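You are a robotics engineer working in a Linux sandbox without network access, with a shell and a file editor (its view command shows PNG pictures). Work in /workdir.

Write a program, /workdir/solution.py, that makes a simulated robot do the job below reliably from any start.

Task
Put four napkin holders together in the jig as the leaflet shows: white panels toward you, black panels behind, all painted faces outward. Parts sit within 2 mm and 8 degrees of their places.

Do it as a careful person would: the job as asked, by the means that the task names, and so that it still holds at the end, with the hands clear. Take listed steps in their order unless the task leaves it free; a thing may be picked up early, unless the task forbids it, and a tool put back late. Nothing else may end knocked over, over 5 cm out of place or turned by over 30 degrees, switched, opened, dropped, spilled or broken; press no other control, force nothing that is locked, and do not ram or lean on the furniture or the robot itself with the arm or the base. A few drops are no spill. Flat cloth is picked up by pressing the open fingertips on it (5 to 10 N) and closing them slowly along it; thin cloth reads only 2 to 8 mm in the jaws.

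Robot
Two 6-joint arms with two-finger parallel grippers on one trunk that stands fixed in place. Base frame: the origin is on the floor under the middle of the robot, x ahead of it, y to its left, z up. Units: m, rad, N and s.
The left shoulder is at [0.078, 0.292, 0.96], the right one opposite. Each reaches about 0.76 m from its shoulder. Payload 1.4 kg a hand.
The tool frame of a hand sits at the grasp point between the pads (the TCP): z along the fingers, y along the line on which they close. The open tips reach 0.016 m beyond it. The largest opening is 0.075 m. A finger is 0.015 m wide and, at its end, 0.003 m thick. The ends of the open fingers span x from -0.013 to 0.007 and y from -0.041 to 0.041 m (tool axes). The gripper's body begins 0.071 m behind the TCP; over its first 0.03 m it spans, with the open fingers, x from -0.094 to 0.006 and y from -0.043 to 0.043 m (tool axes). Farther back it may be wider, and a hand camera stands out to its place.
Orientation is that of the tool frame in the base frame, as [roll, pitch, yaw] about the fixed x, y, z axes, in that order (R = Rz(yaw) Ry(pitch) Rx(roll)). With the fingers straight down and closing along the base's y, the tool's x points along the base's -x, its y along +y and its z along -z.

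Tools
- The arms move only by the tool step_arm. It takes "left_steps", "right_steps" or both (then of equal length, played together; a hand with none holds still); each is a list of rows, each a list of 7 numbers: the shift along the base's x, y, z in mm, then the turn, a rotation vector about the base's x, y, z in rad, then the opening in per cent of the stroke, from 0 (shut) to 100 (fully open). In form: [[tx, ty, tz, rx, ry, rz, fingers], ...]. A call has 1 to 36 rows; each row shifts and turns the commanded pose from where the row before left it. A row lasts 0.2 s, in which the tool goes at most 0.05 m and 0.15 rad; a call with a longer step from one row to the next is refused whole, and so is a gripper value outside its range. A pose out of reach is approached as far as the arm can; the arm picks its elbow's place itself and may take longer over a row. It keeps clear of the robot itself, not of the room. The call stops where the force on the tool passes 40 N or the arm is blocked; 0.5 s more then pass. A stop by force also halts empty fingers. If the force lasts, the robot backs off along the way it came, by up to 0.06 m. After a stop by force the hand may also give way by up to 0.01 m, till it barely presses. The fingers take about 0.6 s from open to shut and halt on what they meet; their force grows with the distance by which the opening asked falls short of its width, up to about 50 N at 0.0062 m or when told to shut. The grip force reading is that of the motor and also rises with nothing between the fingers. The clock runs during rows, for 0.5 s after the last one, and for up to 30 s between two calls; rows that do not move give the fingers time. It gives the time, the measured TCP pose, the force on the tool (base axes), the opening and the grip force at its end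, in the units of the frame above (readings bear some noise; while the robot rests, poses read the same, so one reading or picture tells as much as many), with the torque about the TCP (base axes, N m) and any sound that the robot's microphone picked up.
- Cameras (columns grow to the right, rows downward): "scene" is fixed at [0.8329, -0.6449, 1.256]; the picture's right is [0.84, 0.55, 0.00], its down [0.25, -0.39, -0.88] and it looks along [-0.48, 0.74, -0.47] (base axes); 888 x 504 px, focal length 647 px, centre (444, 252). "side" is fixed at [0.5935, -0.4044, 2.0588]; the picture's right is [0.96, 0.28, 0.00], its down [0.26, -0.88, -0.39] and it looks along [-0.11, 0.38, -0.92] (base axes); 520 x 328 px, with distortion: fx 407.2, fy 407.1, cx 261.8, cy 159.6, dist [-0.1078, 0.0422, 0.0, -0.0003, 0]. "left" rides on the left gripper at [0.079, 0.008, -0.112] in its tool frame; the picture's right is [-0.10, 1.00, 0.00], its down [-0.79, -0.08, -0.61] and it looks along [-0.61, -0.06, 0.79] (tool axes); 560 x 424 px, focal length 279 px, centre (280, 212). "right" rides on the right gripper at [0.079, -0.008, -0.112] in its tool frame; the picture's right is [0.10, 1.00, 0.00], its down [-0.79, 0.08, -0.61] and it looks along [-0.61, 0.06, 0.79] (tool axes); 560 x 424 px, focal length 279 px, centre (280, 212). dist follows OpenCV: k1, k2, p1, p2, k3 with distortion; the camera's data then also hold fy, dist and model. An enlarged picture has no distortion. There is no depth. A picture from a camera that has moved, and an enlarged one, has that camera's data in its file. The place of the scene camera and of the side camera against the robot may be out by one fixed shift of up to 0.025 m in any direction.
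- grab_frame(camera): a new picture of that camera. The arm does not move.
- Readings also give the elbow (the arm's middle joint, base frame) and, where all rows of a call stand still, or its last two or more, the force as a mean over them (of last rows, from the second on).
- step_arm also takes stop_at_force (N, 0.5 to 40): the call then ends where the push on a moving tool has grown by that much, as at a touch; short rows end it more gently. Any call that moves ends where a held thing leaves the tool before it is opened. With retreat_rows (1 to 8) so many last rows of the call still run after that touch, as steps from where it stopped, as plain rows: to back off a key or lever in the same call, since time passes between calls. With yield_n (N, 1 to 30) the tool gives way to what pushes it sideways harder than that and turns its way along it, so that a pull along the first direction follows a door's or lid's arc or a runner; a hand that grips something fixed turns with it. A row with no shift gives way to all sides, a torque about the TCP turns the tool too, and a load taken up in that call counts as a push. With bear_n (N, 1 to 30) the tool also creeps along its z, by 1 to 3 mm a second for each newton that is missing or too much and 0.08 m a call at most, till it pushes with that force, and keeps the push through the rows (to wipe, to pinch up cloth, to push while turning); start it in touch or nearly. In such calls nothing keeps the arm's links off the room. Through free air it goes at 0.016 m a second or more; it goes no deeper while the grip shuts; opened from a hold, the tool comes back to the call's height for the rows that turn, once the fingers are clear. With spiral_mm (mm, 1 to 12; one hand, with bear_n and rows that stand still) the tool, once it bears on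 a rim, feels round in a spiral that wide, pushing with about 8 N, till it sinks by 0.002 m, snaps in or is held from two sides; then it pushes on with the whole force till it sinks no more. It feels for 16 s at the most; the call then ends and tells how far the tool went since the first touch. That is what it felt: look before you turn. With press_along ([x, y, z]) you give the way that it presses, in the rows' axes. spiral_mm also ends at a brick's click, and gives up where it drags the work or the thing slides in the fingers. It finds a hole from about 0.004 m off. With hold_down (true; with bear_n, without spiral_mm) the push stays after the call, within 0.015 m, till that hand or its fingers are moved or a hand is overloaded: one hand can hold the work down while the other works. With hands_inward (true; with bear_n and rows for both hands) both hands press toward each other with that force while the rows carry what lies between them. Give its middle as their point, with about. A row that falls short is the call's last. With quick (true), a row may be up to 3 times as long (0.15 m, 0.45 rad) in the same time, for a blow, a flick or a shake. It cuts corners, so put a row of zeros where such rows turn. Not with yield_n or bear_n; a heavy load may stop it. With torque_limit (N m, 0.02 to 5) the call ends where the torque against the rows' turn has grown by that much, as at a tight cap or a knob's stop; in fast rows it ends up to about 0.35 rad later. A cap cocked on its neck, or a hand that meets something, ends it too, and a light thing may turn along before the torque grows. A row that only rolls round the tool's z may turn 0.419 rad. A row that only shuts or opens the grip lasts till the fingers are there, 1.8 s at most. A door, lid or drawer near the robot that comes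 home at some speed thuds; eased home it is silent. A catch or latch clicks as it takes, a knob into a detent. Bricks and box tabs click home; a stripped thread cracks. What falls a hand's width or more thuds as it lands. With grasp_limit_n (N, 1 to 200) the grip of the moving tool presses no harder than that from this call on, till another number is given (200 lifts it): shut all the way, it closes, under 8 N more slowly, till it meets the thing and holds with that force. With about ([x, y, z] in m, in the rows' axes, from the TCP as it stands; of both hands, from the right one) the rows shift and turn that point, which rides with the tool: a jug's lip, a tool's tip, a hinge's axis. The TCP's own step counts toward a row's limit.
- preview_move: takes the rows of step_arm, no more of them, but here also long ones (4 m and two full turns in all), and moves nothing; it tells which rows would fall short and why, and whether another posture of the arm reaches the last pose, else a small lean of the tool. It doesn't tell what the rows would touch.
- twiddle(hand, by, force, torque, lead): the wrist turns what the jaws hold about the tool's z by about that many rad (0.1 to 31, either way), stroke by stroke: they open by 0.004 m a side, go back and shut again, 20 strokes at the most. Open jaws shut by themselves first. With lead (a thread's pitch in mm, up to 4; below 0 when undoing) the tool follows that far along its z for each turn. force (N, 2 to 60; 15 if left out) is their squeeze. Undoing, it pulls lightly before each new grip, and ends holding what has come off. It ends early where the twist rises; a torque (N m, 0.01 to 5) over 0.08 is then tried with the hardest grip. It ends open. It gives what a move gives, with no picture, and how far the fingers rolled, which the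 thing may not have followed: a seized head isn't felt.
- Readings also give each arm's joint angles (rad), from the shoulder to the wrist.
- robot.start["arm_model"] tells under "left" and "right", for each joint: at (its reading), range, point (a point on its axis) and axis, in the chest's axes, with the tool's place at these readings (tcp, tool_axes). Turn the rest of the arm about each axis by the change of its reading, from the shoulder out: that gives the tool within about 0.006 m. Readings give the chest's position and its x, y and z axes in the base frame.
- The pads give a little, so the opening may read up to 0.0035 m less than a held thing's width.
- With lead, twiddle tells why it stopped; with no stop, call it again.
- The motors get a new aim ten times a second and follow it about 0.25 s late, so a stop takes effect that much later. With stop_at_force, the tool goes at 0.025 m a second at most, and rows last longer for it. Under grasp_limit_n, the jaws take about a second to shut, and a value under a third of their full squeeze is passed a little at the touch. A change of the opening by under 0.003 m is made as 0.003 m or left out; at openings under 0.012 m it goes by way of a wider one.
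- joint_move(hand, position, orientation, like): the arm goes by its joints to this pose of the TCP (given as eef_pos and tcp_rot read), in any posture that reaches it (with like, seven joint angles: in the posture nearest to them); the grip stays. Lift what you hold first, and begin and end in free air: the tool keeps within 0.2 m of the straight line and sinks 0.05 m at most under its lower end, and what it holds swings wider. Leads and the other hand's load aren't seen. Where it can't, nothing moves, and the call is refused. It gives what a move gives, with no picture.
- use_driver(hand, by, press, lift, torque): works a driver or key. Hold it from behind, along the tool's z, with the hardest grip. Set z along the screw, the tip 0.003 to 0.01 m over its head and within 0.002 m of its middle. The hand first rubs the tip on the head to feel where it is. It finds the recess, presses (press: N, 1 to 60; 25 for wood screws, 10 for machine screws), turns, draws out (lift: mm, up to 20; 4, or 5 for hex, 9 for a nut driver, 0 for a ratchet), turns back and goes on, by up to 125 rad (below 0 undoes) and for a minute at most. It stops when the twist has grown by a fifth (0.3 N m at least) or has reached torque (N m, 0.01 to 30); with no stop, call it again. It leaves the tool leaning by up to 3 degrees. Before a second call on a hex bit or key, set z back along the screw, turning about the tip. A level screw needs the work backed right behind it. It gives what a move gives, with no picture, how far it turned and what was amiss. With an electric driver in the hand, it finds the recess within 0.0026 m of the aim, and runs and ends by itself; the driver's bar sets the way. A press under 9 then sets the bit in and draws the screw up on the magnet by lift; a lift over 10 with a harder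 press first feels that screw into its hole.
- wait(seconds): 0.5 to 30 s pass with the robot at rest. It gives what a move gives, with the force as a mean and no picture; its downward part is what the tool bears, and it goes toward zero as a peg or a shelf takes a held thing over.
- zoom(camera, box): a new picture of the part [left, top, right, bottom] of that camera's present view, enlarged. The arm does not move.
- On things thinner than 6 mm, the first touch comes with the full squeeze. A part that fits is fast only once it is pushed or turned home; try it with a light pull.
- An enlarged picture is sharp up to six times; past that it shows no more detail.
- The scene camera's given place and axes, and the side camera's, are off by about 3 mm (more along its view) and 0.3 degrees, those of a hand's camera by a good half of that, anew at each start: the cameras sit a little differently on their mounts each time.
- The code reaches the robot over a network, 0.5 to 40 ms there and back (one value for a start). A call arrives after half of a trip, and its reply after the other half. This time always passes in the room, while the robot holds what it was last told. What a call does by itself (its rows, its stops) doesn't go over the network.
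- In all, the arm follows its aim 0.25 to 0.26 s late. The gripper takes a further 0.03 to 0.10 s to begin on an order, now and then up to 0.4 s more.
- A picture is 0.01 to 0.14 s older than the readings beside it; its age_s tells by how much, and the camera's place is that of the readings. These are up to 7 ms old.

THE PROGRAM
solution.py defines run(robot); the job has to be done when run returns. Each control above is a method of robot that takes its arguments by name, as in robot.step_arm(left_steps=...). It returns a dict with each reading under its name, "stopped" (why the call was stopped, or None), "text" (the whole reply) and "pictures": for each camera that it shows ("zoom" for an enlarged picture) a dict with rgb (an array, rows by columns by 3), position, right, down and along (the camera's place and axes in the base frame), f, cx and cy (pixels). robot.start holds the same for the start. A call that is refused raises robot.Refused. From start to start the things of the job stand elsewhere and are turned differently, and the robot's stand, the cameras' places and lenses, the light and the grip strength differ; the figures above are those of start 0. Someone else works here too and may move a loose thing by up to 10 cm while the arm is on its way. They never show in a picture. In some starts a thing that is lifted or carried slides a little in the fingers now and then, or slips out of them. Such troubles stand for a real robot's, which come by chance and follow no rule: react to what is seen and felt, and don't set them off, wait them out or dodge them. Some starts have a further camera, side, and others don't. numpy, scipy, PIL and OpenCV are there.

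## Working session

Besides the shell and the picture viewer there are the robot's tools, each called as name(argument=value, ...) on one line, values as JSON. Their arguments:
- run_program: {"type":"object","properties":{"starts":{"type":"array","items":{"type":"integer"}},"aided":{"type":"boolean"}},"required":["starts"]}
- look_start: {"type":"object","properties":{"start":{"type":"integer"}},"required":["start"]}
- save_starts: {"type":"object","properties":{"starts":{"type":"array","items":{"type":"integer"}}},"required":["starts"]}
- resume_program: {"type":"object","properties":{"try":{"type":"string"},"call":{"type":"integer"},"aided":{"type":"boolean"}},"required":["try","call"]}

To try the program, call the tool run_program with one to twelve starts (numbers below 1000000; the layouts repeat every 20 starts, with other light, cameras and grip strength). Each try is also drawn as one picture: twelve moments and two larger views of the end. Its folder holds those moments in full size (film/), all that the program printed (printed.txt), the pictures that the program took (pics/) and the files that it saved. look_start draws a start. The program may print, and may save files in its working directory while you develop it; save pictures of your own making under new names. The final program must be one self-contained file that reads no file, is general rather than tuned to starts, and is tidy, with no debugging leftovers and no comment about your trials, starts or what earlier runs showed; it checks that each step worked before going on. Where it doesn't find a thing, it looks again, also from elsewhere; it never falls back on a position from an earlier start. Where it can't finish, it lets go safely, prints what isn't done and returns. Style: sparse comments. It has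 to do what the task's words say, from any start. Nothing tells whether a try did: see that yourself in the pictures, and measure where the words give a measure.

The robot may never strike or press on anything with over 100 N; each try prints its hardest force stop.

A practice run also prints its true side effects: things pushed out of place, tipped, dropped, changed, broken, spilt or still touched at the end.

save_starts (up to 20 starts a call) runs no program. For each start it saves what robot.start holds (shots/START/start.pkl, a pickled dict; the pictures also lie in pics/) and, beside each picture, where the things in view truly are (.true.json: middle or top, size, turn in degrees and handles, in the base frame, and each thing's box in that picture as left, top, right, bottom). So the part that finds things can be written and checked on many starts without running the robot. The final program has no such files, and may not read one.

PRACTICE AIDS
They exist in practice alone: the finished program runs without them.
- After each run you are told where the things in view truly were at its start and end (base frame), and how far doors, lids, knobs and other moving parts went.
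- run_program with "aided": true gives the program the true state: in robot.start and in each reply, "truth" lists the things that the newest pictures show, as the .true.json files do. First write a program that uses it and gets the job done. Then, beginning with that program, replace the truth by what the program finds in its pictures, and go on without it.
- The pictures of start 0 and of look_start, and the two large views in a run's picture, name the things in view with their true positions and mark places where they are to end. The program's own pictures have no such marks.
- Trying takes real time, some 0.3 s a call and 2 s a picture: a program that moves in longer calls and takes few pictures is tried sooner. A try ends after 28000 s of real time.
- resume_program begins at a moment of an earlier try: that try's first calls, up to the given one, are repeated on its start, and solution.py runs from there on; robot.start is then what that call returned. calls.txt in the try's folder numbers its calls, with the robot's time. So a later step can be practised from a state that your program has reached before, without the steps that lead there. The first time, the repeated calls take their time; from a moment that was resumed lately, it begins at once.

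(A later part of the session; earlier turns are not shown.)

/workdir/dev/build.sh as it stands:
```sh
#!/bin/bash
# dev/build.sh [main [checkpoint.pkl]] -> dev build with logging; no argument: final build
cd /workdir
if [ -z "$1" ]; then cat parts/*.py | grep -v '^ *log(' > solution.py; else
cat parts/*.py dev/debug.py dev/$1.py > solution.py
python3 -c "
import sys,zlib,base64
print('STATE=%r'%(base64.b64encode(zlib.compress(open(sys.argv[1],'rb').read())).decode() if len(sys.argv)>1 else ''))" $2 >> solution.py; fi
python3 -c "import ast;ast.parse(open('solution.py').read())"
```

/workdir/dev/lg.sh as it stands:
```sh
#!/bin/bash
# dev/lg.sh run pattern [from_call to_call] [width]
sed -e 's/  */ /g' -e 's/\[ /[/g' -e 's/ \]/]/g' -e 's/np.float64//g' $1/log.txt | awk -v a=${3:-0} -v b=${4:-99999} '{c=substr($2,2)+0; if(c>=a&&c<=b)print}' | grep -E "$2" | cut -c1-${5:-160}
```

run_program(starts=[300,301,302,303,304,305,306,307,308,309])

```text
start 300: the program ran to its end; ended at 1216 s after 696 calls; force stops 0; side effects: none; picture: runs/053_start300/film.png
truly, at the start (base frame, m): white panel middle [0.257, 0.228, 0.783], turned -45.0 degrees; white panel middle [0.291, 0.262, 0.783], turned -45.0 degrees; white panel middle [0.325, 0.296, 0.783], turned -45.0 degrees; white panel middle [0.358, 0.33, 0.783], turned -45.0 degrees; white base middle [0.36, 0.429, 0.743], turned 169.0 degrees; white base middle [0.436, 0.22, 0.759], turned -88.0 degrees; black panel middle [0.582, -0.097, 0.783], turned -45.0 degrees; black panel middle [0.616, -0.063, 0.783], turned -45.0 degrees; black panel middle [0.649, -0.029, 0.783], turned -45.0 degrees; black panel middle [0.683, 0.005, 0.783], turned -45.0 degrees; white base middle [0.533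, 0.041, 0.759], turned 179.0 degrees; white base middle [0.547, -0.182, 0.743], turned -30.0 degrees; leaflet middle [0.751, 0.286, 0.873], turned -38.0 degrees
truly, at the end (base frame, m): white panel middle [0.443, 0.18, 0.789], turned -45.0 degrees; white panel middle [0.534, 0.09, 0.789], turned -45.0 degrees; white panel middle [0.378, 0.115, 0.789], turned -45.0 degrees; white panel middle [0.47, 0.024, 0.789], turned -45.0 degrees; white base middle [0.457, 0.194, 0.755], turned 135.0 degrees; white base middle [0.392, 0.129, 0.755], turned -45.0 degrees; black panel middle [0.498, 0.053, 0.789], turned 135.0 degrees; black panel middle [0.406, 0.144, 0.789], turned 135.0 degrees; black panel middle [0.563, 0.118, 0.789], turned 135.0 degrees; black panel middle [0.472, 0.209, 0.789], turned 135.0 degrees; white base middle [0.484, 0.039, 0.755], turned 135.0 degrees; white base middle [0.548, 0.104, 0.755], turned -46.0 degrees
The four napkin holders are put together.

start 301: the program ran to its end; ended at 961 s after 609 calls; force stops 0; side effects: none; picture: runs/053_start301/film.png
truly, at the start (base frame, m): white panel middle [0.393, -0.07, 0.783], turned -90.0 degrees; white panel middle [0.441, -0.07, 0.783], turned -90.0 degrees; white panel middle [0.489, -0.07, 0.783], turned -90.0 degrees; white panel middle [0.537, -0.07, 0.783], turned -90.0 degrees; white base middle [0.411, -0.213, 0.759], turned 137.0 degrees; white base middle [0.588, -0.099, 0.743], turned 98.0 degrees; black panel middle [0.392, -0.53, 0.783], turned -90.0 degrees; black panel middle [0.44, -0.53, 0.783], turned -90.0 degrees; black panel middle [0.488, -0.53, 0.783], turned -90.0 degrees; black panel middle [0.536, -0.53, 0.783], turned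 -90.0 degrees; white base middle [0.311, -0.54, 0.743], turned -111.0 degrees; white base middle [0.512, -0.364, 0.759], turned -156.0 degrees; leaflet middle [0.738, -0.4, 0.873], turned -95.0 degrees
truly, at the end (base frame, m): white panel middle [0.491, -0.236, 0.789], turned -90.0 degrees; white panel middle [0.49, -0.365, 0.789], turned -90.0 degrees; white panel middle [0.399, -0.235, 0.789], turned -90.0 degrees; white panel middle [0.399, -0.364, 0.789], turned -90.0 degrees; white base middle [0.419, -0.365, 0.755], turned 90.0 degrees; white base middle [0.511, -0.236, 0.755], turned 90.0 degrees; black panel middle [0.439, -0.364, 0.789], turned 90.0 degrees; black panel middle [0.439, -0.235, 0.789], turned 90.0 degrees; black panel middle [0.531, -0.364, 0.789], turned 90.0 degrees; black panel middle [0.531, -0.236, 0.789], turned 90.0 degrees; white base middle [0.419, -0.236, 0.755], turned 90.0 degrees; white base middle [0.51, -0.364, 0.755], turned 90.0 degrees
The four napkin holders are put together.

start 302: the program ran to its end; ended at 1555 s after 892 calls; force stops 0; side effects: none; picture: runs/053_start302/film.png
truly, at the start (base frame, m): white panel middle [0.257, 0.158, 0.783], turned -45.0 degrees; white panel middle [0.291, 0.192, 0.783], turned -45.0 degrees; white panel middle [0.325, 0.226, 0.783], turned -45.0 degrees; white panel middle [0.358, 0.26, 0.783], turned -45.0 degrees; white base middle [0.437, 0.162, 0.759], turned -116.0 degrees; white base middle [0.354, 0.347, 0.743], turned -23.0 degrees; black panel middle [0.582, -0.168, 0.783], turned -45.0 degrees; black panel middle [0.616, -0.134, 0.783], turned -45.0 degrees; black panel middle [0.649, -0.1, 0.783], turned -45.0 degrees;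 black panel middle [0.683, -0.066, 0.783], turned -45.0 degrees; white base middle [0.559, -0.26, 0.743], turned -125.0 degrees; white base middle [0.719, -0.305, 0.756], turned -87.0 degrees; leaflet middle [0.688, 0.185, 0.873], turned -52.0 degrees
truly, at the end (base frame, m): white panel middle [0.443, 0.11, 0.789], turned -45.0 degrees; white panel middle [0.534, 0.019, 0.789], turned -45.0 degrees; white panel middle [0.379, 0.045, 0.789], turned -45.0 degrees; white panel middle [0.469, -0.046, 0.789], turned -45.0 degrees; white base middle [0.393, 0.059, 0.755], turned 135.0 degrees; white base middle [0.549, 0.033, 0.755], turned -45.0 degrees; black panel middle [0.498, -0.018, 0.789], turned 135.0 degrees; black panel middle [0.408, 0.073, 0.789], turned 135.0 degrees; black panel middle [0.563, 0.048, 0.789], turned 135.0 degrees; black panel middle [0.471, 0.139, 0.789], turned 135.0 degrees; white base middle [0.483, -0.032, 0.755], turned 135.0 degrees; white base middle [0.457, 0.124, 0.755], turned 135.0 degrees
The four napkin holders are put together.

start 303: the program ran to its end; ended at 1418 s after 803 calls; force stops 0; side effects: none; picture: runs/053_start303/film.png
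truly, at the start (base frame, m): white panel middle [0.257, 0.158, 0.783], turned -45.0 degrees; white panel middle [0.291, 0.192, 0.783], turned -45.0 degrees; white panel middle [0.325, 0.226, 0.783], turned -45.0 degrees; white panel middle [0.358, 0.26, 0.783], turned -45.0 degrees; white base middle [0.307, 0.026, 0.753], turned 76.0 degrees; white base middle [0.284, 0.385, 0.751], turned 110.0 degrees; black panel middle [0.582, -0.168, 0.783], turned -45.0 degrees; black panel middle [0.616, -0.134, 0.783], turned -45.0 degrees; black panel middle [0.649, -0.1, 0.783], turned -45.0 degrees; black panel middle [0.683, -0.066, 0.783], turned -45.0 degrees; white base middle [0.472, -0.026, 0.759], turned 69.0 degrees; white base middle [0.495, -0.204, 0.743], turned 119.0 degrees; leaflet middle [0.663, 0.278, 0.873], turned -29.0 degrees
truly, at the end (base frame, m): white panel middle [0.443, 0.109, 0.789], turned -45.0 degrees; white panel middle [0.534, 0.019, 0.789], turned -45.0 degrees; white panel middle [0.378, 0.045, 0.789], turned -45.0 degrees; white panel middle [0.469, -0.047, 0.789], turned -45.0 degrees; white base middle [0.458, 0.123, 0.755], turned 135.0 degrees; white base middle [0.548, 0.033, 0.755], turned -45.0 degrees; black panel middle [0.498, -0.018, 0.789], turned 135.0 degrees; black panel middle [0.406, 0.074, 0.789], turned 135.0 degrees; black panel middle [0.563, 0.048, 0.789], turned 135.0 degrees; black panel middle [0.472, 0.137, 0.789], turned 135.0 degrees; white base middle [0.392, 0.059, 0.755], turned 135.0 degrees; white base middle [0.483, -0.032, 0.755], turned -45.0 degrees
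The four napkin holders are put together.

start 304: the program ran to its end; ended at 1270 s after 705 calls; force stops 0; side effects: none; picture: runs/053_start304/film.png
truly, at the start (base frame, m): white panel middle [0.257, 0.158, 0.783], turned -45.0 degrees; white panel middle [0.291, 0.192, 0.783], turned -45.0 degrees; white panel middle [0.324, 0.226, 0.783], turned -45.0 degrees; white panel middle [0.358, 0.26, 0.783], turned -45.0 degrees; white base middle [0.375, 0.072, 0.759], turned -50.0 degrees; white base middle [0.315, 0.405, 0.743], turned -137.0 degrees; black panel middle [0.582, -0.168, 0.783], turned -45.0 degrees; black panel middle [0.616, -0.134, 0.783], turned -45.0 degrees; black panel middle [0.65, -0.1, 0.783], turned -45.0 degrees; black panel middle [0.683, -0.066, 0.783], turned -45.0 degrees; white base middle [0.505, -0.034, 0.758], turned 169.0 degrees; white base middle [0.549, -0.263, 0.743], turned 103.0 degrees; leaflet middle [0.704, 0.226, 0.873], turned -55.0 degrees
truly, at the end (base frame, m): white panel middle [0.444, 0.11, 0.789], turned -45.0 degrees; white panel middle [0.535, 0.019, 0.789], turned -45.0 degrees; white panel middle [0.379, 0.046, 0.789], turned -45.0 degrees; white panel middle [0.469, -0.045, 0.789], turned -45.0 degrees; white base middle [0.392, 0.06, 0.755], turned -45.0 degrees; white base middle [0.458, 0.124, 0.755], turned 135.0 degrees; black panel middle [0.498, -0.017, 0.789], turned 135.0 degrees; black panel middle [0.407, 0.074, 0.789], turned 135.0 degrees; black panel middle [0.563, 0.048, 0.789], turned 135.0 degrees; black panel middle [0.472, 0.139, 0.789], turned 135.0 degrees; white base middle [0.483, -0.032, 0.755], turned 135.0 degrees; white base middle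 [0.549, 0.033, 0.755], turned 135.0 degrees
The four napkin holders are put together.

start 305: the program ran to its end; ended at 515 s after 271 calls; force stops 0; side effects: none; picture: runs/053_start305/film.png
truly, at the start (base frame, m): white panel middle [0.221, 0.193, 0.783], turned -45.0 degrees; white panel middle [0.255, 0.227, 0.783], turned -45.0 degrees; white panel middle [0.289, 0.261, 0.783], turned -45.0 degrees; white panel middle [0.323, 0.295, 0.783], turned -45.0 degrees; white base middle [0.314, 0.396, 0.743], turned 119.0 degrees; white base middle [0.202, 0.379, 0.758], turned -46.0 degrees; black panel middle [0.546, -0.132, 0.783], turned -45.0 degrees; black panel middle [0.58, -0.098, 0.783], turned -45.0 degrees; black panel middle [0.614, -0.064, 0.783], turned -45.0 degrees; black panel middle [0.648, -0.031, 0.783], turned -45.0 degrees; white base middle [0.483, 0.052, 0.759], turned 167.0 degrees; white base middle [0.501, -0.219, 0.743], turned 51.0 degrees; leaflet middle [0.694, 0.184, 0.873], turned -55.0 degrees
truly, at the end (base frame, m): white panel middle [0.221, 0.193, 0.783], turned -45.0 degrees; white panel middle [0.255, 0.227, 0.783], turned -45.0 degrees; white panel middle [0.289, 0.261, 0.783], turned -45.0 degrees; white panel middle [0.323, 0.295, 0.783], turned -45.0 degrees; white base middle [0.357, 0.095, 0.755], turned 135.0 degrees; white base middle [0.194, 0.367, 0.758], turned -60.0 degrees; black panel middle [0.546, -0.132, 0.783], turned -45.0 degrees; black panel middle [0.58, -0.098, 0.783], turned -45.0 degrees; black panel middle [0.614, -0.064, 0.783], turned -45.0 degrees; black panel middle [0.648, -0.031, 0.783], turned -45.0 degrees; white base middle [0.423, 0.159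, 0.755], turned 135.0 degrees; white base middle [0.448, 0.004, 0.755], turned -45.0 degrees
Stopped: the left arm is held back.
Not done: back right base, back left black, back right black, back left white, back right white, front left black, front right black, front left white, front right white.

start 306: the program ran to its end; ended at 1619 s after 906 calls; force stops 0; side effects: none; picture: runs/053_start306/film.png
truly, at the start (base frame, m): white panel middle [0.257, 0.158, 0.783], turned -45.0 degrees; white panel middle [0.291, 0.192, 0.783], turned -45.0 degrees; white panel middle [0.325, 0.226, 0.783], turned -45.0 degrees; white panel middle [0.358, 0.26, 0.783], turned -45.0 degrees; white base middle [0.277, 0.419, 0.743], turned 151.0 degrees; white base middle [0.238, 0.344, 0.758], turned -47.0 degrees; black panel middle [0.582, -0.168, 0.783], turned -45.0 degrees; black panel middle [0.616, -0.134, 0.783], turned -45.0 degrees; black panel middle [0.649, -0.1, 0.783], turned -45.0 degrees; black panel middle [0.683, -0.066, 0.783], turned -45.0 degrees; white base middle [0.667, -0.25, 0.756], turned 142.0 degrees; white base middle [0.487, -0.169, 0.743], turned -145.0 degrees; leaflet middle [0.567, 0.269, 0.873], turned -51.0 degrees
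truly, at the end (base frame, m): white panel middle [0.443, 0.109, 0.789], turned -45.0 degrees; white panel middle [0.534, 0.018, 0.789], turned -45.0 degrees; white panel middle [0.378, 0.043, 0.789], turned -45.0 degrees; white panel middle [0.469, -0.047, 0.789], turned -45.0 degrees; white base middle [0.392, 0.058, 0.755], turned 135.0 degrees; white base middle [0.458, 0.123, 0.755], turned -45.0 degrees; black panel middle [0.498, -0.018, 0.789], turned 135.0 degrees; black panel middle [0.407, 0.072, 0.789], turned 135.0 degrees; black panel middle [0.563, 0.047, 0.789], turned 135.0 degrees; black panel middle [0.472, 0.138, 0.789], turned 135.0 degrees; white base middle [0.548, 0.032, 0.755], turned 135.0 degrees; white base middle [0.483, -0.033, 0.755], turned 135.0 degrees; leaflet middle [0.567, 0.269, 0.873], turned -51.0 degrees
The four napkin holders are put together.

start 307: the program ran to its end; ended at 1241 s after 688 calls; force stops 0; side effects: none; picture: runs/053_start307/film.png
truly, at the start (base frame, m): white panel middle [0.393, -0.07, 0.783], turned -90.0 degrees; white panel middle [0.441, -0.07, 0.783], turned -90.0 degrees; white panel middle [0.489, -0.07, 0.783], turned -90.0 degrees; white panel middle [0.537, -0.07, 0.783], turned -90.0 degrees; white base middle [0.602, 0.063, 0.743], turned -111.0 degrees; white base middle [0.511, 0.075, 0.758], turned -92.0 degrees; black panel middle [0.392, -0.53, 0.783], turned -90.0 degrees; black panel middle [0.44, -0.53, 0.783], turned -90.0 degrees; black panel middle [0.488, -0.53, 0.783], turned -90.0 degrees; black panel middle [0.536, -0.53, 0.783], turned -90.0 degrees; white base middle [0.415, -0.758, 0.751], turned -91.0 degrees; white base middle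 [0.59, -0.693, 0.751], turned -169.0 degrees
truly, at the end (base frame, m): white panel middle [0.491, -0.235, 0.789], turned -90.0 degrees; white panel middle [0.491, -0.364, 0.789], turned -90.0 degrees; white panel middle [0.398, -0.235, 0.789], turned -90.0 degrees; white panel middle [0.397, -0.365, 0.789], turned -90.0 degrees; white base middle [0.419, -0.364, 0.755], turned 90.0 degrees; white base middle [0.419, -0.236, 0.755], turned -90.0 degrees; black panel middle [0.44, -0.365, 0.789], turned 90.0 degrees; black panel middle [0.439, -0.236, 0.789], turned 90.0 degrees; black panel middle [0.531, -0.364, 0.789], turned 90.0 degrees; black panel middle [0.532, -0.235, 0.789], turned 90.0 degrees; white base middle [0.511, -0.235, 0.755], turned 90.0 degrees; white base middle [0.511, -0.364, 0.755], turned 90.0 degrees
The four napkin holders are put together.

start 308: the program ran to its end; ended at 1604 s after 856 calls; force stops 0; side effects: none; picture: runs/053_start308/film.png
truly, at the start (base frame, m): white panel middle [0.221, 0.193, 0.783], turned -45.0 degrees; white panel middle [0.255, 0.227, 0.783], turned -45.0 degrees; white panel middle [0.289, 0.261, 0.783], turned -45.0 degrees; white panel middle [0.323, 0.295, 0.783], turned -45.0 degrees; white base middle [0.307, 0.067, 0.757], turned -162.0 degrees; white base middle [0.303, 0.396, 0.743], turned -46.0 degrees; black panel middle [0.546, -0.133, 0.783], turned -45.0 degrees; black panel middle [0.58, -0.099, 0.783], turned -45.0 degrees; black panel middle [0.614, -0.065, 0.783], turned -45.0 degrees; black panel middle [0.648, -0.031, 0.783], turned -45.0 degrees; white base middle [0.443, 0.033, 0.759], turned 170.0 degrees; white base middle [0.731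, -0.106, 0.757], turned -145.0 degrees; leaflet middle [0.591, 0.261, 0.873], turned -50.0 degrees
truly, at the end (base frame, m): white panel middle [0.434, -0.011, 0.789], turned -45.0 degrees; white panel middle [0.408, 0.144, 0.789], turned -45.0 degrees; white panel middle [0.499, 0.055, 0.789], turned -45.0 degrees; white panel middle [0.343, 0.08, 0.789], turned -45.0 degrees; white base middle [0.357, 0.094, 0.755], turned 135.0 degrees; white base middle [0.448, 0.003, 0.755], turned -45.0 degrees; black panel middle [0.462, 0.017, 0.789], turned 135.0 degrees; black panel middle [0.372, 0.108, 0.789], turned 135.0 degrees; black panel middle [0.527, 0.083, 0.789], turned 135.0 degrees; black panel middle [0.437, 0.173, 0.789], turned 135.0 degrees; white base middle [0.422, 0.158, 0.755], turned 135.0 degrees; white base middle [0.513, 0.069, 0.755], turned 135.0 degrees; leaflet middle [0.591, 0.261, 0.873], turned -50.0 degrees
The four napkin holders are put together.

start 309: the program ran to its end; ended at 1652 s after 839 calls; force stops 0; side effects: none; picture: runs/053_start309/film.png
truly, at the start (base frame, m): white panel middle [0.257, 0.158, 0.783], turned -45.0 degrees; white panel middle [0.291, 0.192, 0.783], turned -45.0 degrees; white panel middle [0.324, 0.226, 0.783], turned -45.0 degrees; white panel middle [0.358, 0.26, 0.783], turned -45.0 degrees; white base middle [0.329, 0.384, 0.743], turned -72.0 degrees; white base middle [0.397, 0.09, 0.759], turned 140.0 degrees; black panel middle [0.582, -0.168, 0.783], turned -45.0 degrees; black panel middle [0.616, -0.134, 0.783], turned -45.0 degrees; black panel middle [0.65, -0.1, 0.783], turned -45.0 degrees; black panel middle [0.683, -0.066, 0.783], turned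 -45.0 degrees; white base middle [0.598, -0.015, 0.759], turned -125.0 degrees; white base middle [0.44, -0.157, 0.743], turned 51.0 degrees; leaflet middle [0.668, 0.261, 0.873], turned -48.0 degrees
truly, at the end (base frame, m): white panel middle [0.443, 0.109, 0.789], turned -45.0 degrees; white panel middle [0.379, 0.045, 0.789], turned -45.0 degrees; white panel middle [0.534, 0.019, 0.789], turned -45.0 degrees; white panel middle [0.469, -0.046, 0.789], turned -45.0 degrees; white base middle [0.458, 0.123, 0.755], turned -45.0 degrees; white base middle [0.393, 0.059, 0.755], turned 135.0 degrees; black panel middle [0.497, -0.017, 0.789], turned 135.0 degrees; black panel middle [0.407, 0.074, 0.789], turned 135.0 degrees; black panel middle [0.563, 0.047, 0.789], turned 135.0 degrees; black panel middle [0.472, 0.138, 0.789], turned 135.0 degrees; white base middle [0.548, 0.033, 0.755], turned 135.0 degrees; white base middle [0.483, -0.032, 0.755], turned 135.0 degrees
The four napkin holders are put together.
```

View /workdir/runs/053_start305/film.png

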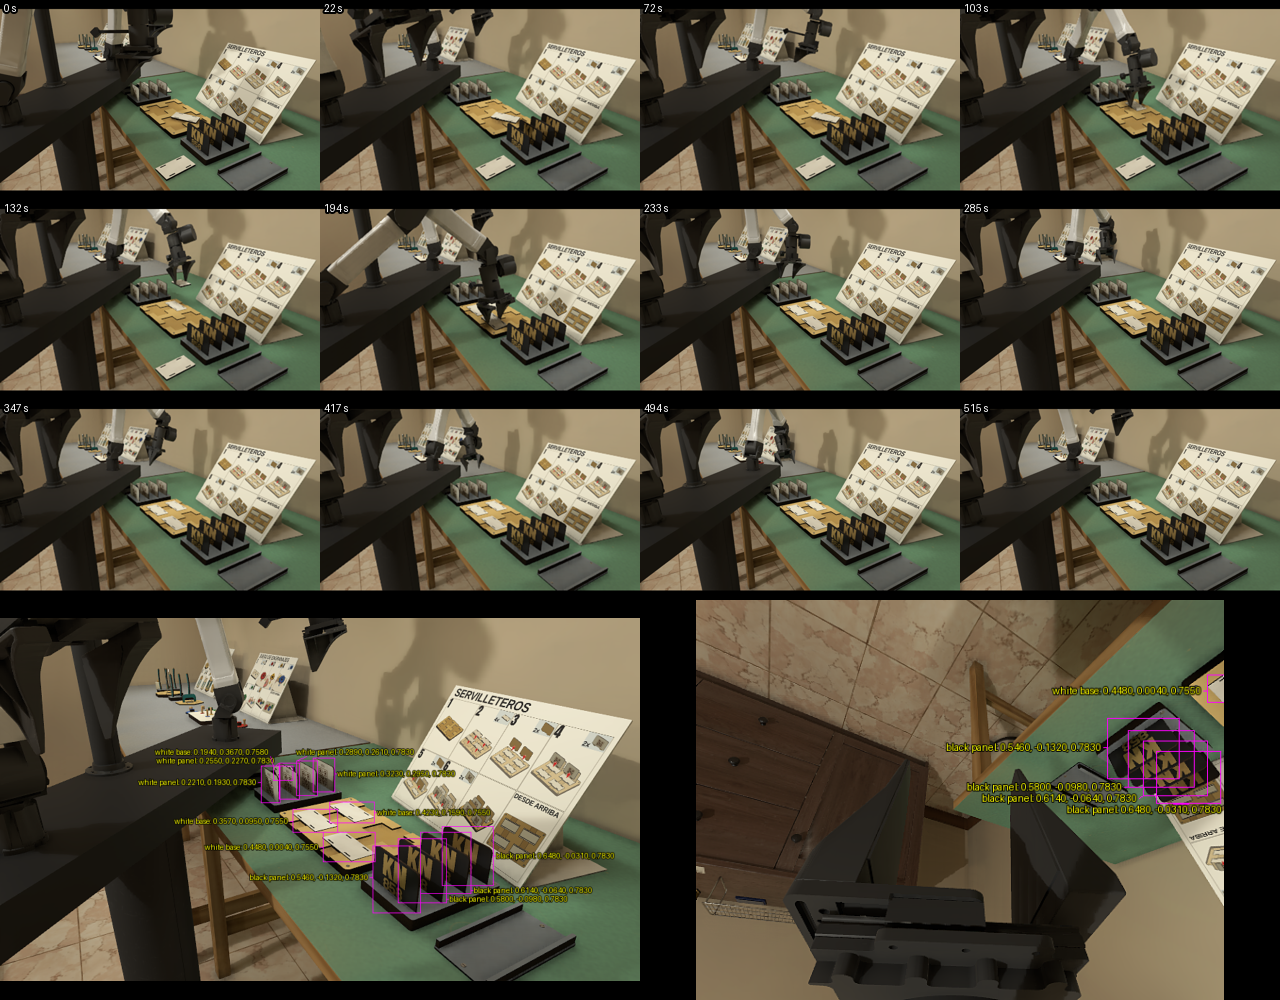

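```bash
cd /workdir && wc -l runs/053_start305/calls.txt && sed -n '150,175p' runs/053_start305/calls.txt | cut -c1-170; grep -n -i "stop" runs/053_start305/calls.txt | cut -c1-200 | tail -12
```

```text
271 runs/053_start305/calls.txt
150 256.4 s step_arm
151 256.5 s grab_frame
152 259.1 s step_arm
153 264.6 s step_arm
154 267.6 s step_arm
155 268.5 s step_arm
156 270.3 s step_arm
157 270.3 s grab_frame
158 273.2 s step_arm
159 273.2 s grab_frame
160 275.7 s step_arm
161 276.9 s step_arm
162 277.6 s step_arm
163 278.6 s step_arm
164 278.6 s grab_frame
165 280.1 s step_arm
166 280.1 s grab_frame
167 283.2 s step_arm
168 284.3 s step_arm
169 285.3 s step_arm
170 285.3 s grab_frame
171 287.0 s step_arm
172 287.9 s step_arm
173 288.0 s grab_frame
174 290.2 s step_arm
175 290.9 s step_arm
```

```bash
cd /workdir && dev/build.sh main_b && cat dev/t_guard2.py | head -40
```

```text
exec(open('dev/lib.py').read())
import re
def log(*a): pass
# where the hand was halted: checkpoints right after a balk (4 mm backed off)
for run,ks in (('047_start186',(107,121,140)),('043_start179',(149,158))):
  for k in ks:
    job=checkpoint('runs/%s/k%04d.pkl'%(run,k)); a=job.cell.arms[0]; T=shift(z=-.0038)@a.reading
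    out=[]
    for n,P in {'finger':hand_skin(.07)[0][:-len(PALM_SKIN)],**{'palm%d'%i:skin(s,.005) for i,s in enumerate(PALM)}}.items():
        P=carry(T,P); c=np.array([clearance(P[:,None],0,[Body([s],job.cell.chest)],.2) for s in TRUNK]); i,j=np.unravel_index(c.argmin(),c.shape)
        out.append('%s %.0f(%d)%s'%(n,c.min()/MM,i,((P[j]-job.cell.chest[:3,3])/MM).round()) if c.min()<.04 else '')
    L=a.root@forward(inverse(inv(a.root)@T))[2]; P=carry(L,skin(LINKS[2],.005)); out.append('wrist %.0f'%(clearance(P[None],0,[Body(TRUNK,job.cell.chest)],.2)[0]/MM))
    print(run,k,*out)
```

run_program(starts=[305])

```text
start 305: the program ran to its end; ended at 375 s after 227 calls; force stops 0; side effects: none; picture: runs/054_start305/film.png
truly, at the start (base frame, m): white panel middle [0.221, 0.193, 0.783], turned -45.0 degrees; white panel middle [0.255, 0.227, 0.783], turned -45.0 degrees; white panel middle [0.289, 0.261, 0.783], turned -45.0 degrees; white panel middle [0.323, 0.295, 0.783], turned -45.0 degrees; white base middle [0.314, 0.396, 0.743], turned 119.0 degrees; white base middle [0.202, 0.379, 0.758], turned -46.0 degrees; black panel middle [0.546, -0.132, 0.783], turned -45.0 degrees; black panel middle [0.58, -0.098, 0.783], turned -45.0 degrees; black panel middle [0.614, -0.064, 0.783], turned -45.0 degrees; black panel middle [0.648, -0.031, 0.783], turned -45.0 degrees; white base middle [0.483, 0.052, 0.759], turned 167.0 degrees; white base middle [0.501, -0.219, 0.743], turned 51.0 degrees; leaflet middle [0.694, 0.184, 0.873], turned -55.0 degrees
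truly, at the end (base frame, m): white panel middle [0.221, 0.193, 0.783], turned -45.0 degrees; white panel middle [0.255, 0.227, 0.783], turned -45.0 degrees; white panel middle [0.289, 0.261, 0.783], turned -45.0 degrees; white panel middle [0.323, 0.295, 0.783], turned -45.0 degrees; white base middle [0.357, 0.094, 0.755], turned 135.0 degrees; white base middle [0.513, 0.068, 0.755], turned -45.0 degrees; black panel middle [0.546, -0.132, 0.783], turned -45.0 degrees; black panel middle [0.58, -0.098, 0.783], turned -45.0 degrees; black panel middle [0.614, -0.064, 0.783], turned -45.0 degrees; black panel middle [0.648, -0.031, 0.783], turned -45.0 degrees; white base middle [0.422, 0.159, 0.755], turned 135.0 degrees; white base middle [0.448, 0.003, 0.755], turned -45.0 degrees
DONE
cpu 44 setbacks: ['c133 the left arm is held back', 'c149 the left arm is held back', 'c170 the left arm is held back']
```

```bash
cd /workdir && dev/lg.sh runs/054_start305 "CHOOSE|GRIP|HOLD|STROKE|SETBACK|STOP|CHECKPOINT| l [0-9]+ cmd" 118 200 165
```

```text
 209.3 c121 CHOOSE base [-375.11 46.15 21.52 -2.72 0.21 -1.58] [(5.3)] ('left', array([32.4 , 2.44, 8.67, -1.49, 166.52, -13.11]), array([65.31]))
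 209.3 c121 CHECKPOINT
 223.5 c125 l 3 cmd [0. 0. 0. 0. 0. 0.] got [-0.2 -0.5 -0. -0.4 0.2 0.] F [-1. 0. -2.] open 69.6 e1.49/1.74 
 230.5 c126 l 32 cmd [-23.1 -46.3 -227.2 -14.5 -4.2 -63.7] got [-19.6 -43.8 -226.8 -10.1 -4.4 -63.5] F [1. -1. 1.] open 69.6 e2.26/2.50 
 232.1 c129 l 3 cmd [0.2 -2.5 -31. 2.2 -0.2 -0.2] got [0.6 -3.1 -30.9 2. -0.6 -0.3] F [0. 0. 1.] open 69.6 e2.35/2.59 
 233.9 c131 STOP stopped in row 4 (left hand): the force on the tool changed by as much as was asked; the commanded pose now lies on the row's line, as far along as 
 233.9 c131 l 4 cmd [-0.1 0.2 -16. 0.2 0.2 -0.1] got [0.3 -0.1 -8.9 -0.2 0.5 -0.] F [-0. -0. 6.] open 69.6 e2.36/2.60 {'stop_at_force': 28}
 235.1 c133 l 2 cmd [0.2 -0.5 4.7 -0.3 0. 0.1] got [-0.4 -0.4 3.3 0.2 -0.1 -0.1] F [0. 0. -0.] open 69.6 e2.36/2.60 
 235.1 c133 SETBACK the left arm is held back
 236.8 c134 l 6 cmd [0.2 0.5 45.1 0. -0. -0.] got [0.5 0.2 45.1 -0.1 0. 0.] F [0. 0. -0.] open 69.6 e2.28/2.52 
 239.6 c136 l 9 cmd [-6.8 45. 42.6 7.3 -1.7 -10.1] got [-6.2 44.3 42.6 7.5 -1.7 -9.8] F [1. -1. -1.] open 69.6 e2.13/2.36 
 244.7 c137 l 23 cmd [-12. -27. 52.1 -1.4 23.6 66.4] got [-15.7 -27.3 50.7 -3.9 21.6 66.8] F [-1. -0. -1.] open 69.6 e1.90/2.14 
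 245.8 c138 l 2 cmd [0.9 -1. 0.7 0.3 0.1 0.4] got [1.2 -1.1 2.2 0.5 -0.1 0.8] F [1. 2. 0.] open 69.6 e1.90/2.14 
 245.8 c139 CHOOSE base [-375.05 46.08 21.07 -0.1 2.46 178.31] [(10.9)] ('left', array([-30.66, -2.36, 8.86, -168.64, -2.28, 28.98]), array([70.95]))
 245.8 c139 CHECKPOINT
 248.3 c140 l 3 cmd [0. 0. 0. 0. 0. 0.] got [-0.1 -0.1 0.1 -0. 0.1 -0.2] F [-1. 1. -0.] open 64.8 e1.90/2.14 
 250.9 c141 l 10 cmd [3.3 53.5 -17.2 6.7 -7.1 -24.3] got [2.7 52.5 -17.5 7.3 -6.5 -24.2] F [0. -0. 0.] open 64.8 e1.93/2.17 
 255.3 c142 l 19 cmd [10.2 -70.1 -88.6 -11.6 -19.1 -32.6] got [12.7 -68.4 -87.7 -9.6 -18.7 -33.] F [1. -2. -1.] open 64.8 e2.30/2.54 
 256.8 c145 l 2 cmd [1.4 -0.6 -29.9 1.7 -0.2 0.] got [2.1 0.5 -29.6 1.9 -0.4 -0.2] F [-1. 1. 1.] open 64.8 e2.38/2.62 
 258.6 c147 STOP stopped in row 4 (left hand): the force on the tool changed by as much as was asked; the commanded pose now lies on the row's line, as far along as 
 258.6 c147 l 4 cmd [0.1 -0.7 -16.3 -0.1 -0. 0.1] got [-0.4 -1.1 -10.6 -0.3 0.2 0.1] F [0. -1. 3.] open 64.8 e2.40/2.64 {'stop_at_force': 28}
 259.8 c149 l 2 cmd [-0.4 -0.4 4.4 -0.3 0.1 -0.1] got [-0.3 -1.4 2.9 -0.3 -0.3 0.1] F [1. 0. -2.] open 64.8 e2.39/2.63 
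 259.8 c149 SETBACK the left arm is held back
 261.5 c150 l 6 cmd [0.2 0.4 45.1 0. -0. 0.] got [0.4 0.8 45.2 -0.1 0. -0.] F [-0. 0. -1.] open 64.8 e2.31/2.55 
 264.1 c152 l 8 cmd [7.7 48.4 24.2 9.3 10.5 -10.2] got [7.2 47. 24.3 9.1 10.7 -10.] F [-2. -2. 0.] open 64.8 e2.14/2.38 
 266.4 c153 l 9 cmd [-10.1 -33.2 41.6 -5.2 8.8 -3.4] got [-9.6 -33.9 39.3 -5.4 8.7 -3.4] F [-1. -0. -0.] open 64.8 e2.05/2.29 
 268.7 c155 l 6 cmd [-2.3 -4.1 11.8 4.5 6.2 -9.7] got [-2.7 -5. 11.3 4.3 6.3 -9.6] F [1. 1. 0.] open 64.8 e2.08/2.32 
 268.7 c156 CHOOSE base [-374.96 46.52 22.31 0.37 1.34 -1.66] [(12.6)] ('left', array([36.66, 0. , 12.49, 0. , 160.5 , 0.]), array([72.61]))
 268.7 c156 CHECKPOINT
 275.6 c157 l 3 cmd [0. 0. 0. 0. 0. 0.] got [-0.3 -0. 0.4 0.2 0.2 -0.] F [-0. 0. -0.] open 69.6 e2.08/2.32 
 278.2 c158 l 10 cmd [25. 38. -27.4 5.5 -17.7 7.4] got [23.6 39.5 -25.4 5.7 -17.1 7.1] F [-0. -1. -1.] open 69.6 e2.15/2.39 
 281.1 c159 l 12 cmd [-13.8 -50.6 -54.5 -5.7 -9.6 12.3] got [-12.5 -50.3 -54. -5.5 -9.9 11.5] F [2. 0. -0.] open 69.6 e2.46/2.69 
 282.6 c162 l 2 cmd [-0.2 0.3 -29.7 -0.5 -1.3 1.1] got [-0.6 0.8 -29. -0.5 -0.9 1.5] F [0. -0. 1.] open 69.6 e2.52/2.76 
 284.1 c164 l 4 cmd [0.1 -0.1 -16.5 -0.1 -0.3 -0.2] got [0.8 0.8 -8.3 -0.3 -0.2 0.] F [-1. 1. 0.] open 69.6 e2.53/2.77 {'stop_at_force': 28}
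 285.1 c166 l 2 cmd [-0.3 -0.4 -8.1 0.1 -0.1 -0.2] got [-0.1 -0.1 -0. 0. -0. 0.] F [1. -1. 1.] open 69.6 e2.53/2.77 {'stop_at_force': 28}
 286.2 c168 l 2 cmd [-0.3 -0.4 -8.1 0.1 -0.1 -0.2] got [0. 0. 0. 0. 0. 0.] F [0. 0. 1.] open 69.6 e2.53/2.77 {'stop_at_force': 28}
 287.5 c170 l 2 cmd [0.1 0.1 3.7 -0.1 0.1 0.2] got [-0.2 -0.2 2.6 0.1 0. -0.1] F [-0. 1. -2.] open 69.6 e2.53/2.77 
 287.5 c170 SETBACK the left arm is held back
 289.2 c171 l 6 cmd [0.1 0.3 45.1 0. -0. -0.] got [0.4 -0.4 45.1 0. -0. 0.] F [0. 0. -1.] open 69.6 e2.43/2.67 
 292.4 c173 l 11 cmd [7.2 43.1 27.1 11.9 15.4 -3.8] got [6.1 43. 26.2 11.3 15.2 -3.5] F [-1. -0. -0.] open 69.6 e2.28/2.52 
 295.3 c174 l 12 cmd [-7.1 -39.4 32. -7. 10.2 10.6] got [-7.1 -39.7 30.4 -7.3 10.1 10.6] F [-1. -0. -1.] open 69.6 e2.12/2.36 
 295.3 c175 CHOOSE base [-374.7 45.87 20.49 0. -0. -1.64] [(12.4)] ('left', array([24.4 , 2.44, 8.67, -1.49, 166.52, -13.11]), array([72.39]))
 295.3 c175 CHECKPOINT
 300.2 c176 l 15 cmd [17.2 59.3 -30.4 -0.2 -20.1 -4.] got [16.8 60.2 -27.4 0.6 -19.6 -4.] F [0. 0. 2.] open 69.6 e2.13/2.37 
 301.9 c177 l 6 cmd [-30.8 -60.8 -43.2 -11.8 0.7 -2.1] got [-29. -60.9 -44.2 -11.5 0.3 -2.3] F [1. 1. -0.] open 69.6 e2.31/2.55 
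 303.4 c180 l 2 cmd [-0.1 0.1 -28.7 -0.1 -0.1 0.6] got [-0.3 1.2 -27.7 -0.1 -0.2 0.4] F [0. -1. 1.] open 69.6 e2.36/2.60 
 304.9 c182 l 4 cmd [-0.2 -0.5 -16.8 0. 0.1 0.1] got [0.2 -0.1 -16.9 0.1 -0. -0.] F [-0. 0. 0.] open 69.6 e2.38/2.62 {'stop_at_force': 28}
 304.9 c183 GRIP err [-0.34 0.85 0.09 -0.08 -0.22 -0.]
 306.5 c184 l 3 cmd [0. 0. 0. 0. 0. 0.] got [0.2 -0.2 -0.6 -0. -0. -0.] F [-0. -1. 0.] open 48.8 e2.38/2.62 
 308.0 c185 l 5 cmd [0.1 0.1 18. 0. -0. -0.] got [-0.4 -0.4 17.8 -0.1 -0. -0.] F [-0. 1. -2.] open 48.8 e2.36/2.60 
 309.0 c186 l 2 cmd [0.5 0.6 27.3 0.1 0. 0.] got [0.7 1. 25.9 0.3 -0.1 -0.1] F [-0. 0. -4.] open 48.8 e2.31/2.55 
 309.0 c187 HOLD left [25.7 1.77 8.69 -0.77 172.48 -13.66] [inf]
 309.0 c187 CHECKPOINT
 314.5 c188 l 20 cmd [50.7 102.6 40.7 0.6 2.6 59.2] got [46.5 101.7 43.4 -1.9 2.9 58.6] F [-0. -2. -1.] open 48.8 e1.86/2.10 
 320.3 c189 l 26 cmd [117.7 40.1 -52.6 0.5 10.5 46.9] got [115.7 39.2 -52.1 -1.7 9.5 47.3] F [-1. -1. -0.] open 48.8 e1.49/1.73 
 322.9 c191 l 8 cmd [0.1 -0.1 -45.2 0.1 0.2 -0.1] got [0.2 1.1 -44.3 -0.1 0.1 0.] F [0. 0. 2.] open 48.8 e1.53/1.77 {'stop_at_force': 20}
 323.8 c193 l 1 cmd [0.1 -0.6 -0.5 0.2 0.1 -0.1] got [0.6 -0.7 -0.5 0.2 0.1 -0.1] F [-1. 2. 3.] open 48.8 e1.53/1.77 {'stop_at_force': 20}
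 325.5 c195 l 3 cmd [0. 0. 0. 0. 0. 0.] got [-0.1 -0.6 -0.6 0.2 0.2 0.] F [-0. 1. 1.] open 58.8 e1.53/1.77 
 327.2 c196 l 6 cmd [0.2 0.8 45.6 -0.2 -0.2 -0.] got [-0.7 0.6 42.7 -0.1 0.1 0.3] F [1. 1. -1.] open 58.8 e1.49/1.73 
 327.2 c196 CHOOSE base [-179.63 165.22 5.5 0. -0. 105.02] [(-59.3)] ('left', array([-8.6 , 0. , 12.18, 0. , 147.5 , 0.]), array([0.73]))
 327.2 c196 CHECKPOINT
 328.8 c197 l 3 cmd [0. 0. 0. 0. 0. 0.] got [0.1 0.2 1.7 0.3 -0.2 0.1] F [-1. -0. 0.] open 69.6 e1.49/1.73 
 333.2 c198 l 19 cmd [10.2 -32.8 1.3 24.8 6. -0.9] got [9.8 -34.5 -0.1 24.1 6.8 -0.7] F [1. 1. -0.] open 69.6 e1.87/2.11 
```

```bash
cd /workdir && cat dev/t_guard.py | head -40; for d in runs/04[3-9]_* runs/05[0-4]_*; do [ -f $d/log.txt ] && n=$(grep -c "held back" $d/log.txt) && [ "$n" -gt 0 ] && echo -n "${d#runs/}:$(grep -c 'left arm is held' $d/log.txt)L/$(grep -c 'right arm is held' $d/log.txt)R "; done; echo
```

```text
import sys,os,glob,re; ARG=sys.argv[1:]; sys.argv=sys.argv[:1]; os.chdir('/workdir/tmp')
src=''.join(open(f).read() for f in sorted(glob.glob('/workdir/parts/*.py')))+open('/workdir/dev/debug.py').read(); exec(src)
def report(root,q,opening=0.06):
    *links,tool=(root@T for T in forward(q)); trunk=[Body([s],shift(z=0.96)) for s in TRUNK]
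    sets={'tips':carry(tool,hand_skin(opening)[0][:-len(PALM_SKIN)]),**{'palm%d'%k:carry(tool,skin(s,.01)) for k,s in enumerate(PALM)},'fore':carry(links[1],skin(LINKS[1],.01)),'wrist':carry(links[2],skin(LINKS[2],.01))}
    out=[]
    for n,P in sets.items():
        c=[clearance((P+[0,0,1])[None],0,[Body(b.solids,shift(z=1)@b.T)],.2)[0]/MM for b in trunk+[Body([LINKS[0]],links[0])][:n!='fore']]
        out.append('%s %.0f(%d)'%(n,min(c),np.argmin(c)))
    return ' '.join(out)
if __name__=='__main__':
  root=shift(0.06,0.3,0.96)
  T=pose([0.2339,0.3503,0.7784],Rotation.from_euler('xyz',[3.124,0.248,2.288]).as_rotvec()); q=inverse(inv(root)@T); print(q,report(root,q))
  for k,dz in (('k0124',-.048),('k0141',-.045),('k0149',-.003),('k0158',-.004)):
    job,clock=_U(open('/workdir/runs/043_start179/%s.pkl'%k,'rb')).load(); a=job.cell.arms[0]; q=inverse(inv(a.root)@shift(z=dz)@a.reading); print(k,q,report(a.root,q))
    print('    true',report(a.root,q+job.cell.rig.slant(q,job.cell.rig.state[a.block])))
043_start172:1L/0R 043_start179:3L/0R 047_start183:2L/0R 047_start186:4L/0R 048_start195:1L/0R 049_start206:0L/1R 050_start222:0L/1R 051_start268:0L/1R 052_start266:0L/1R 054_start305:3L/0R 
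```

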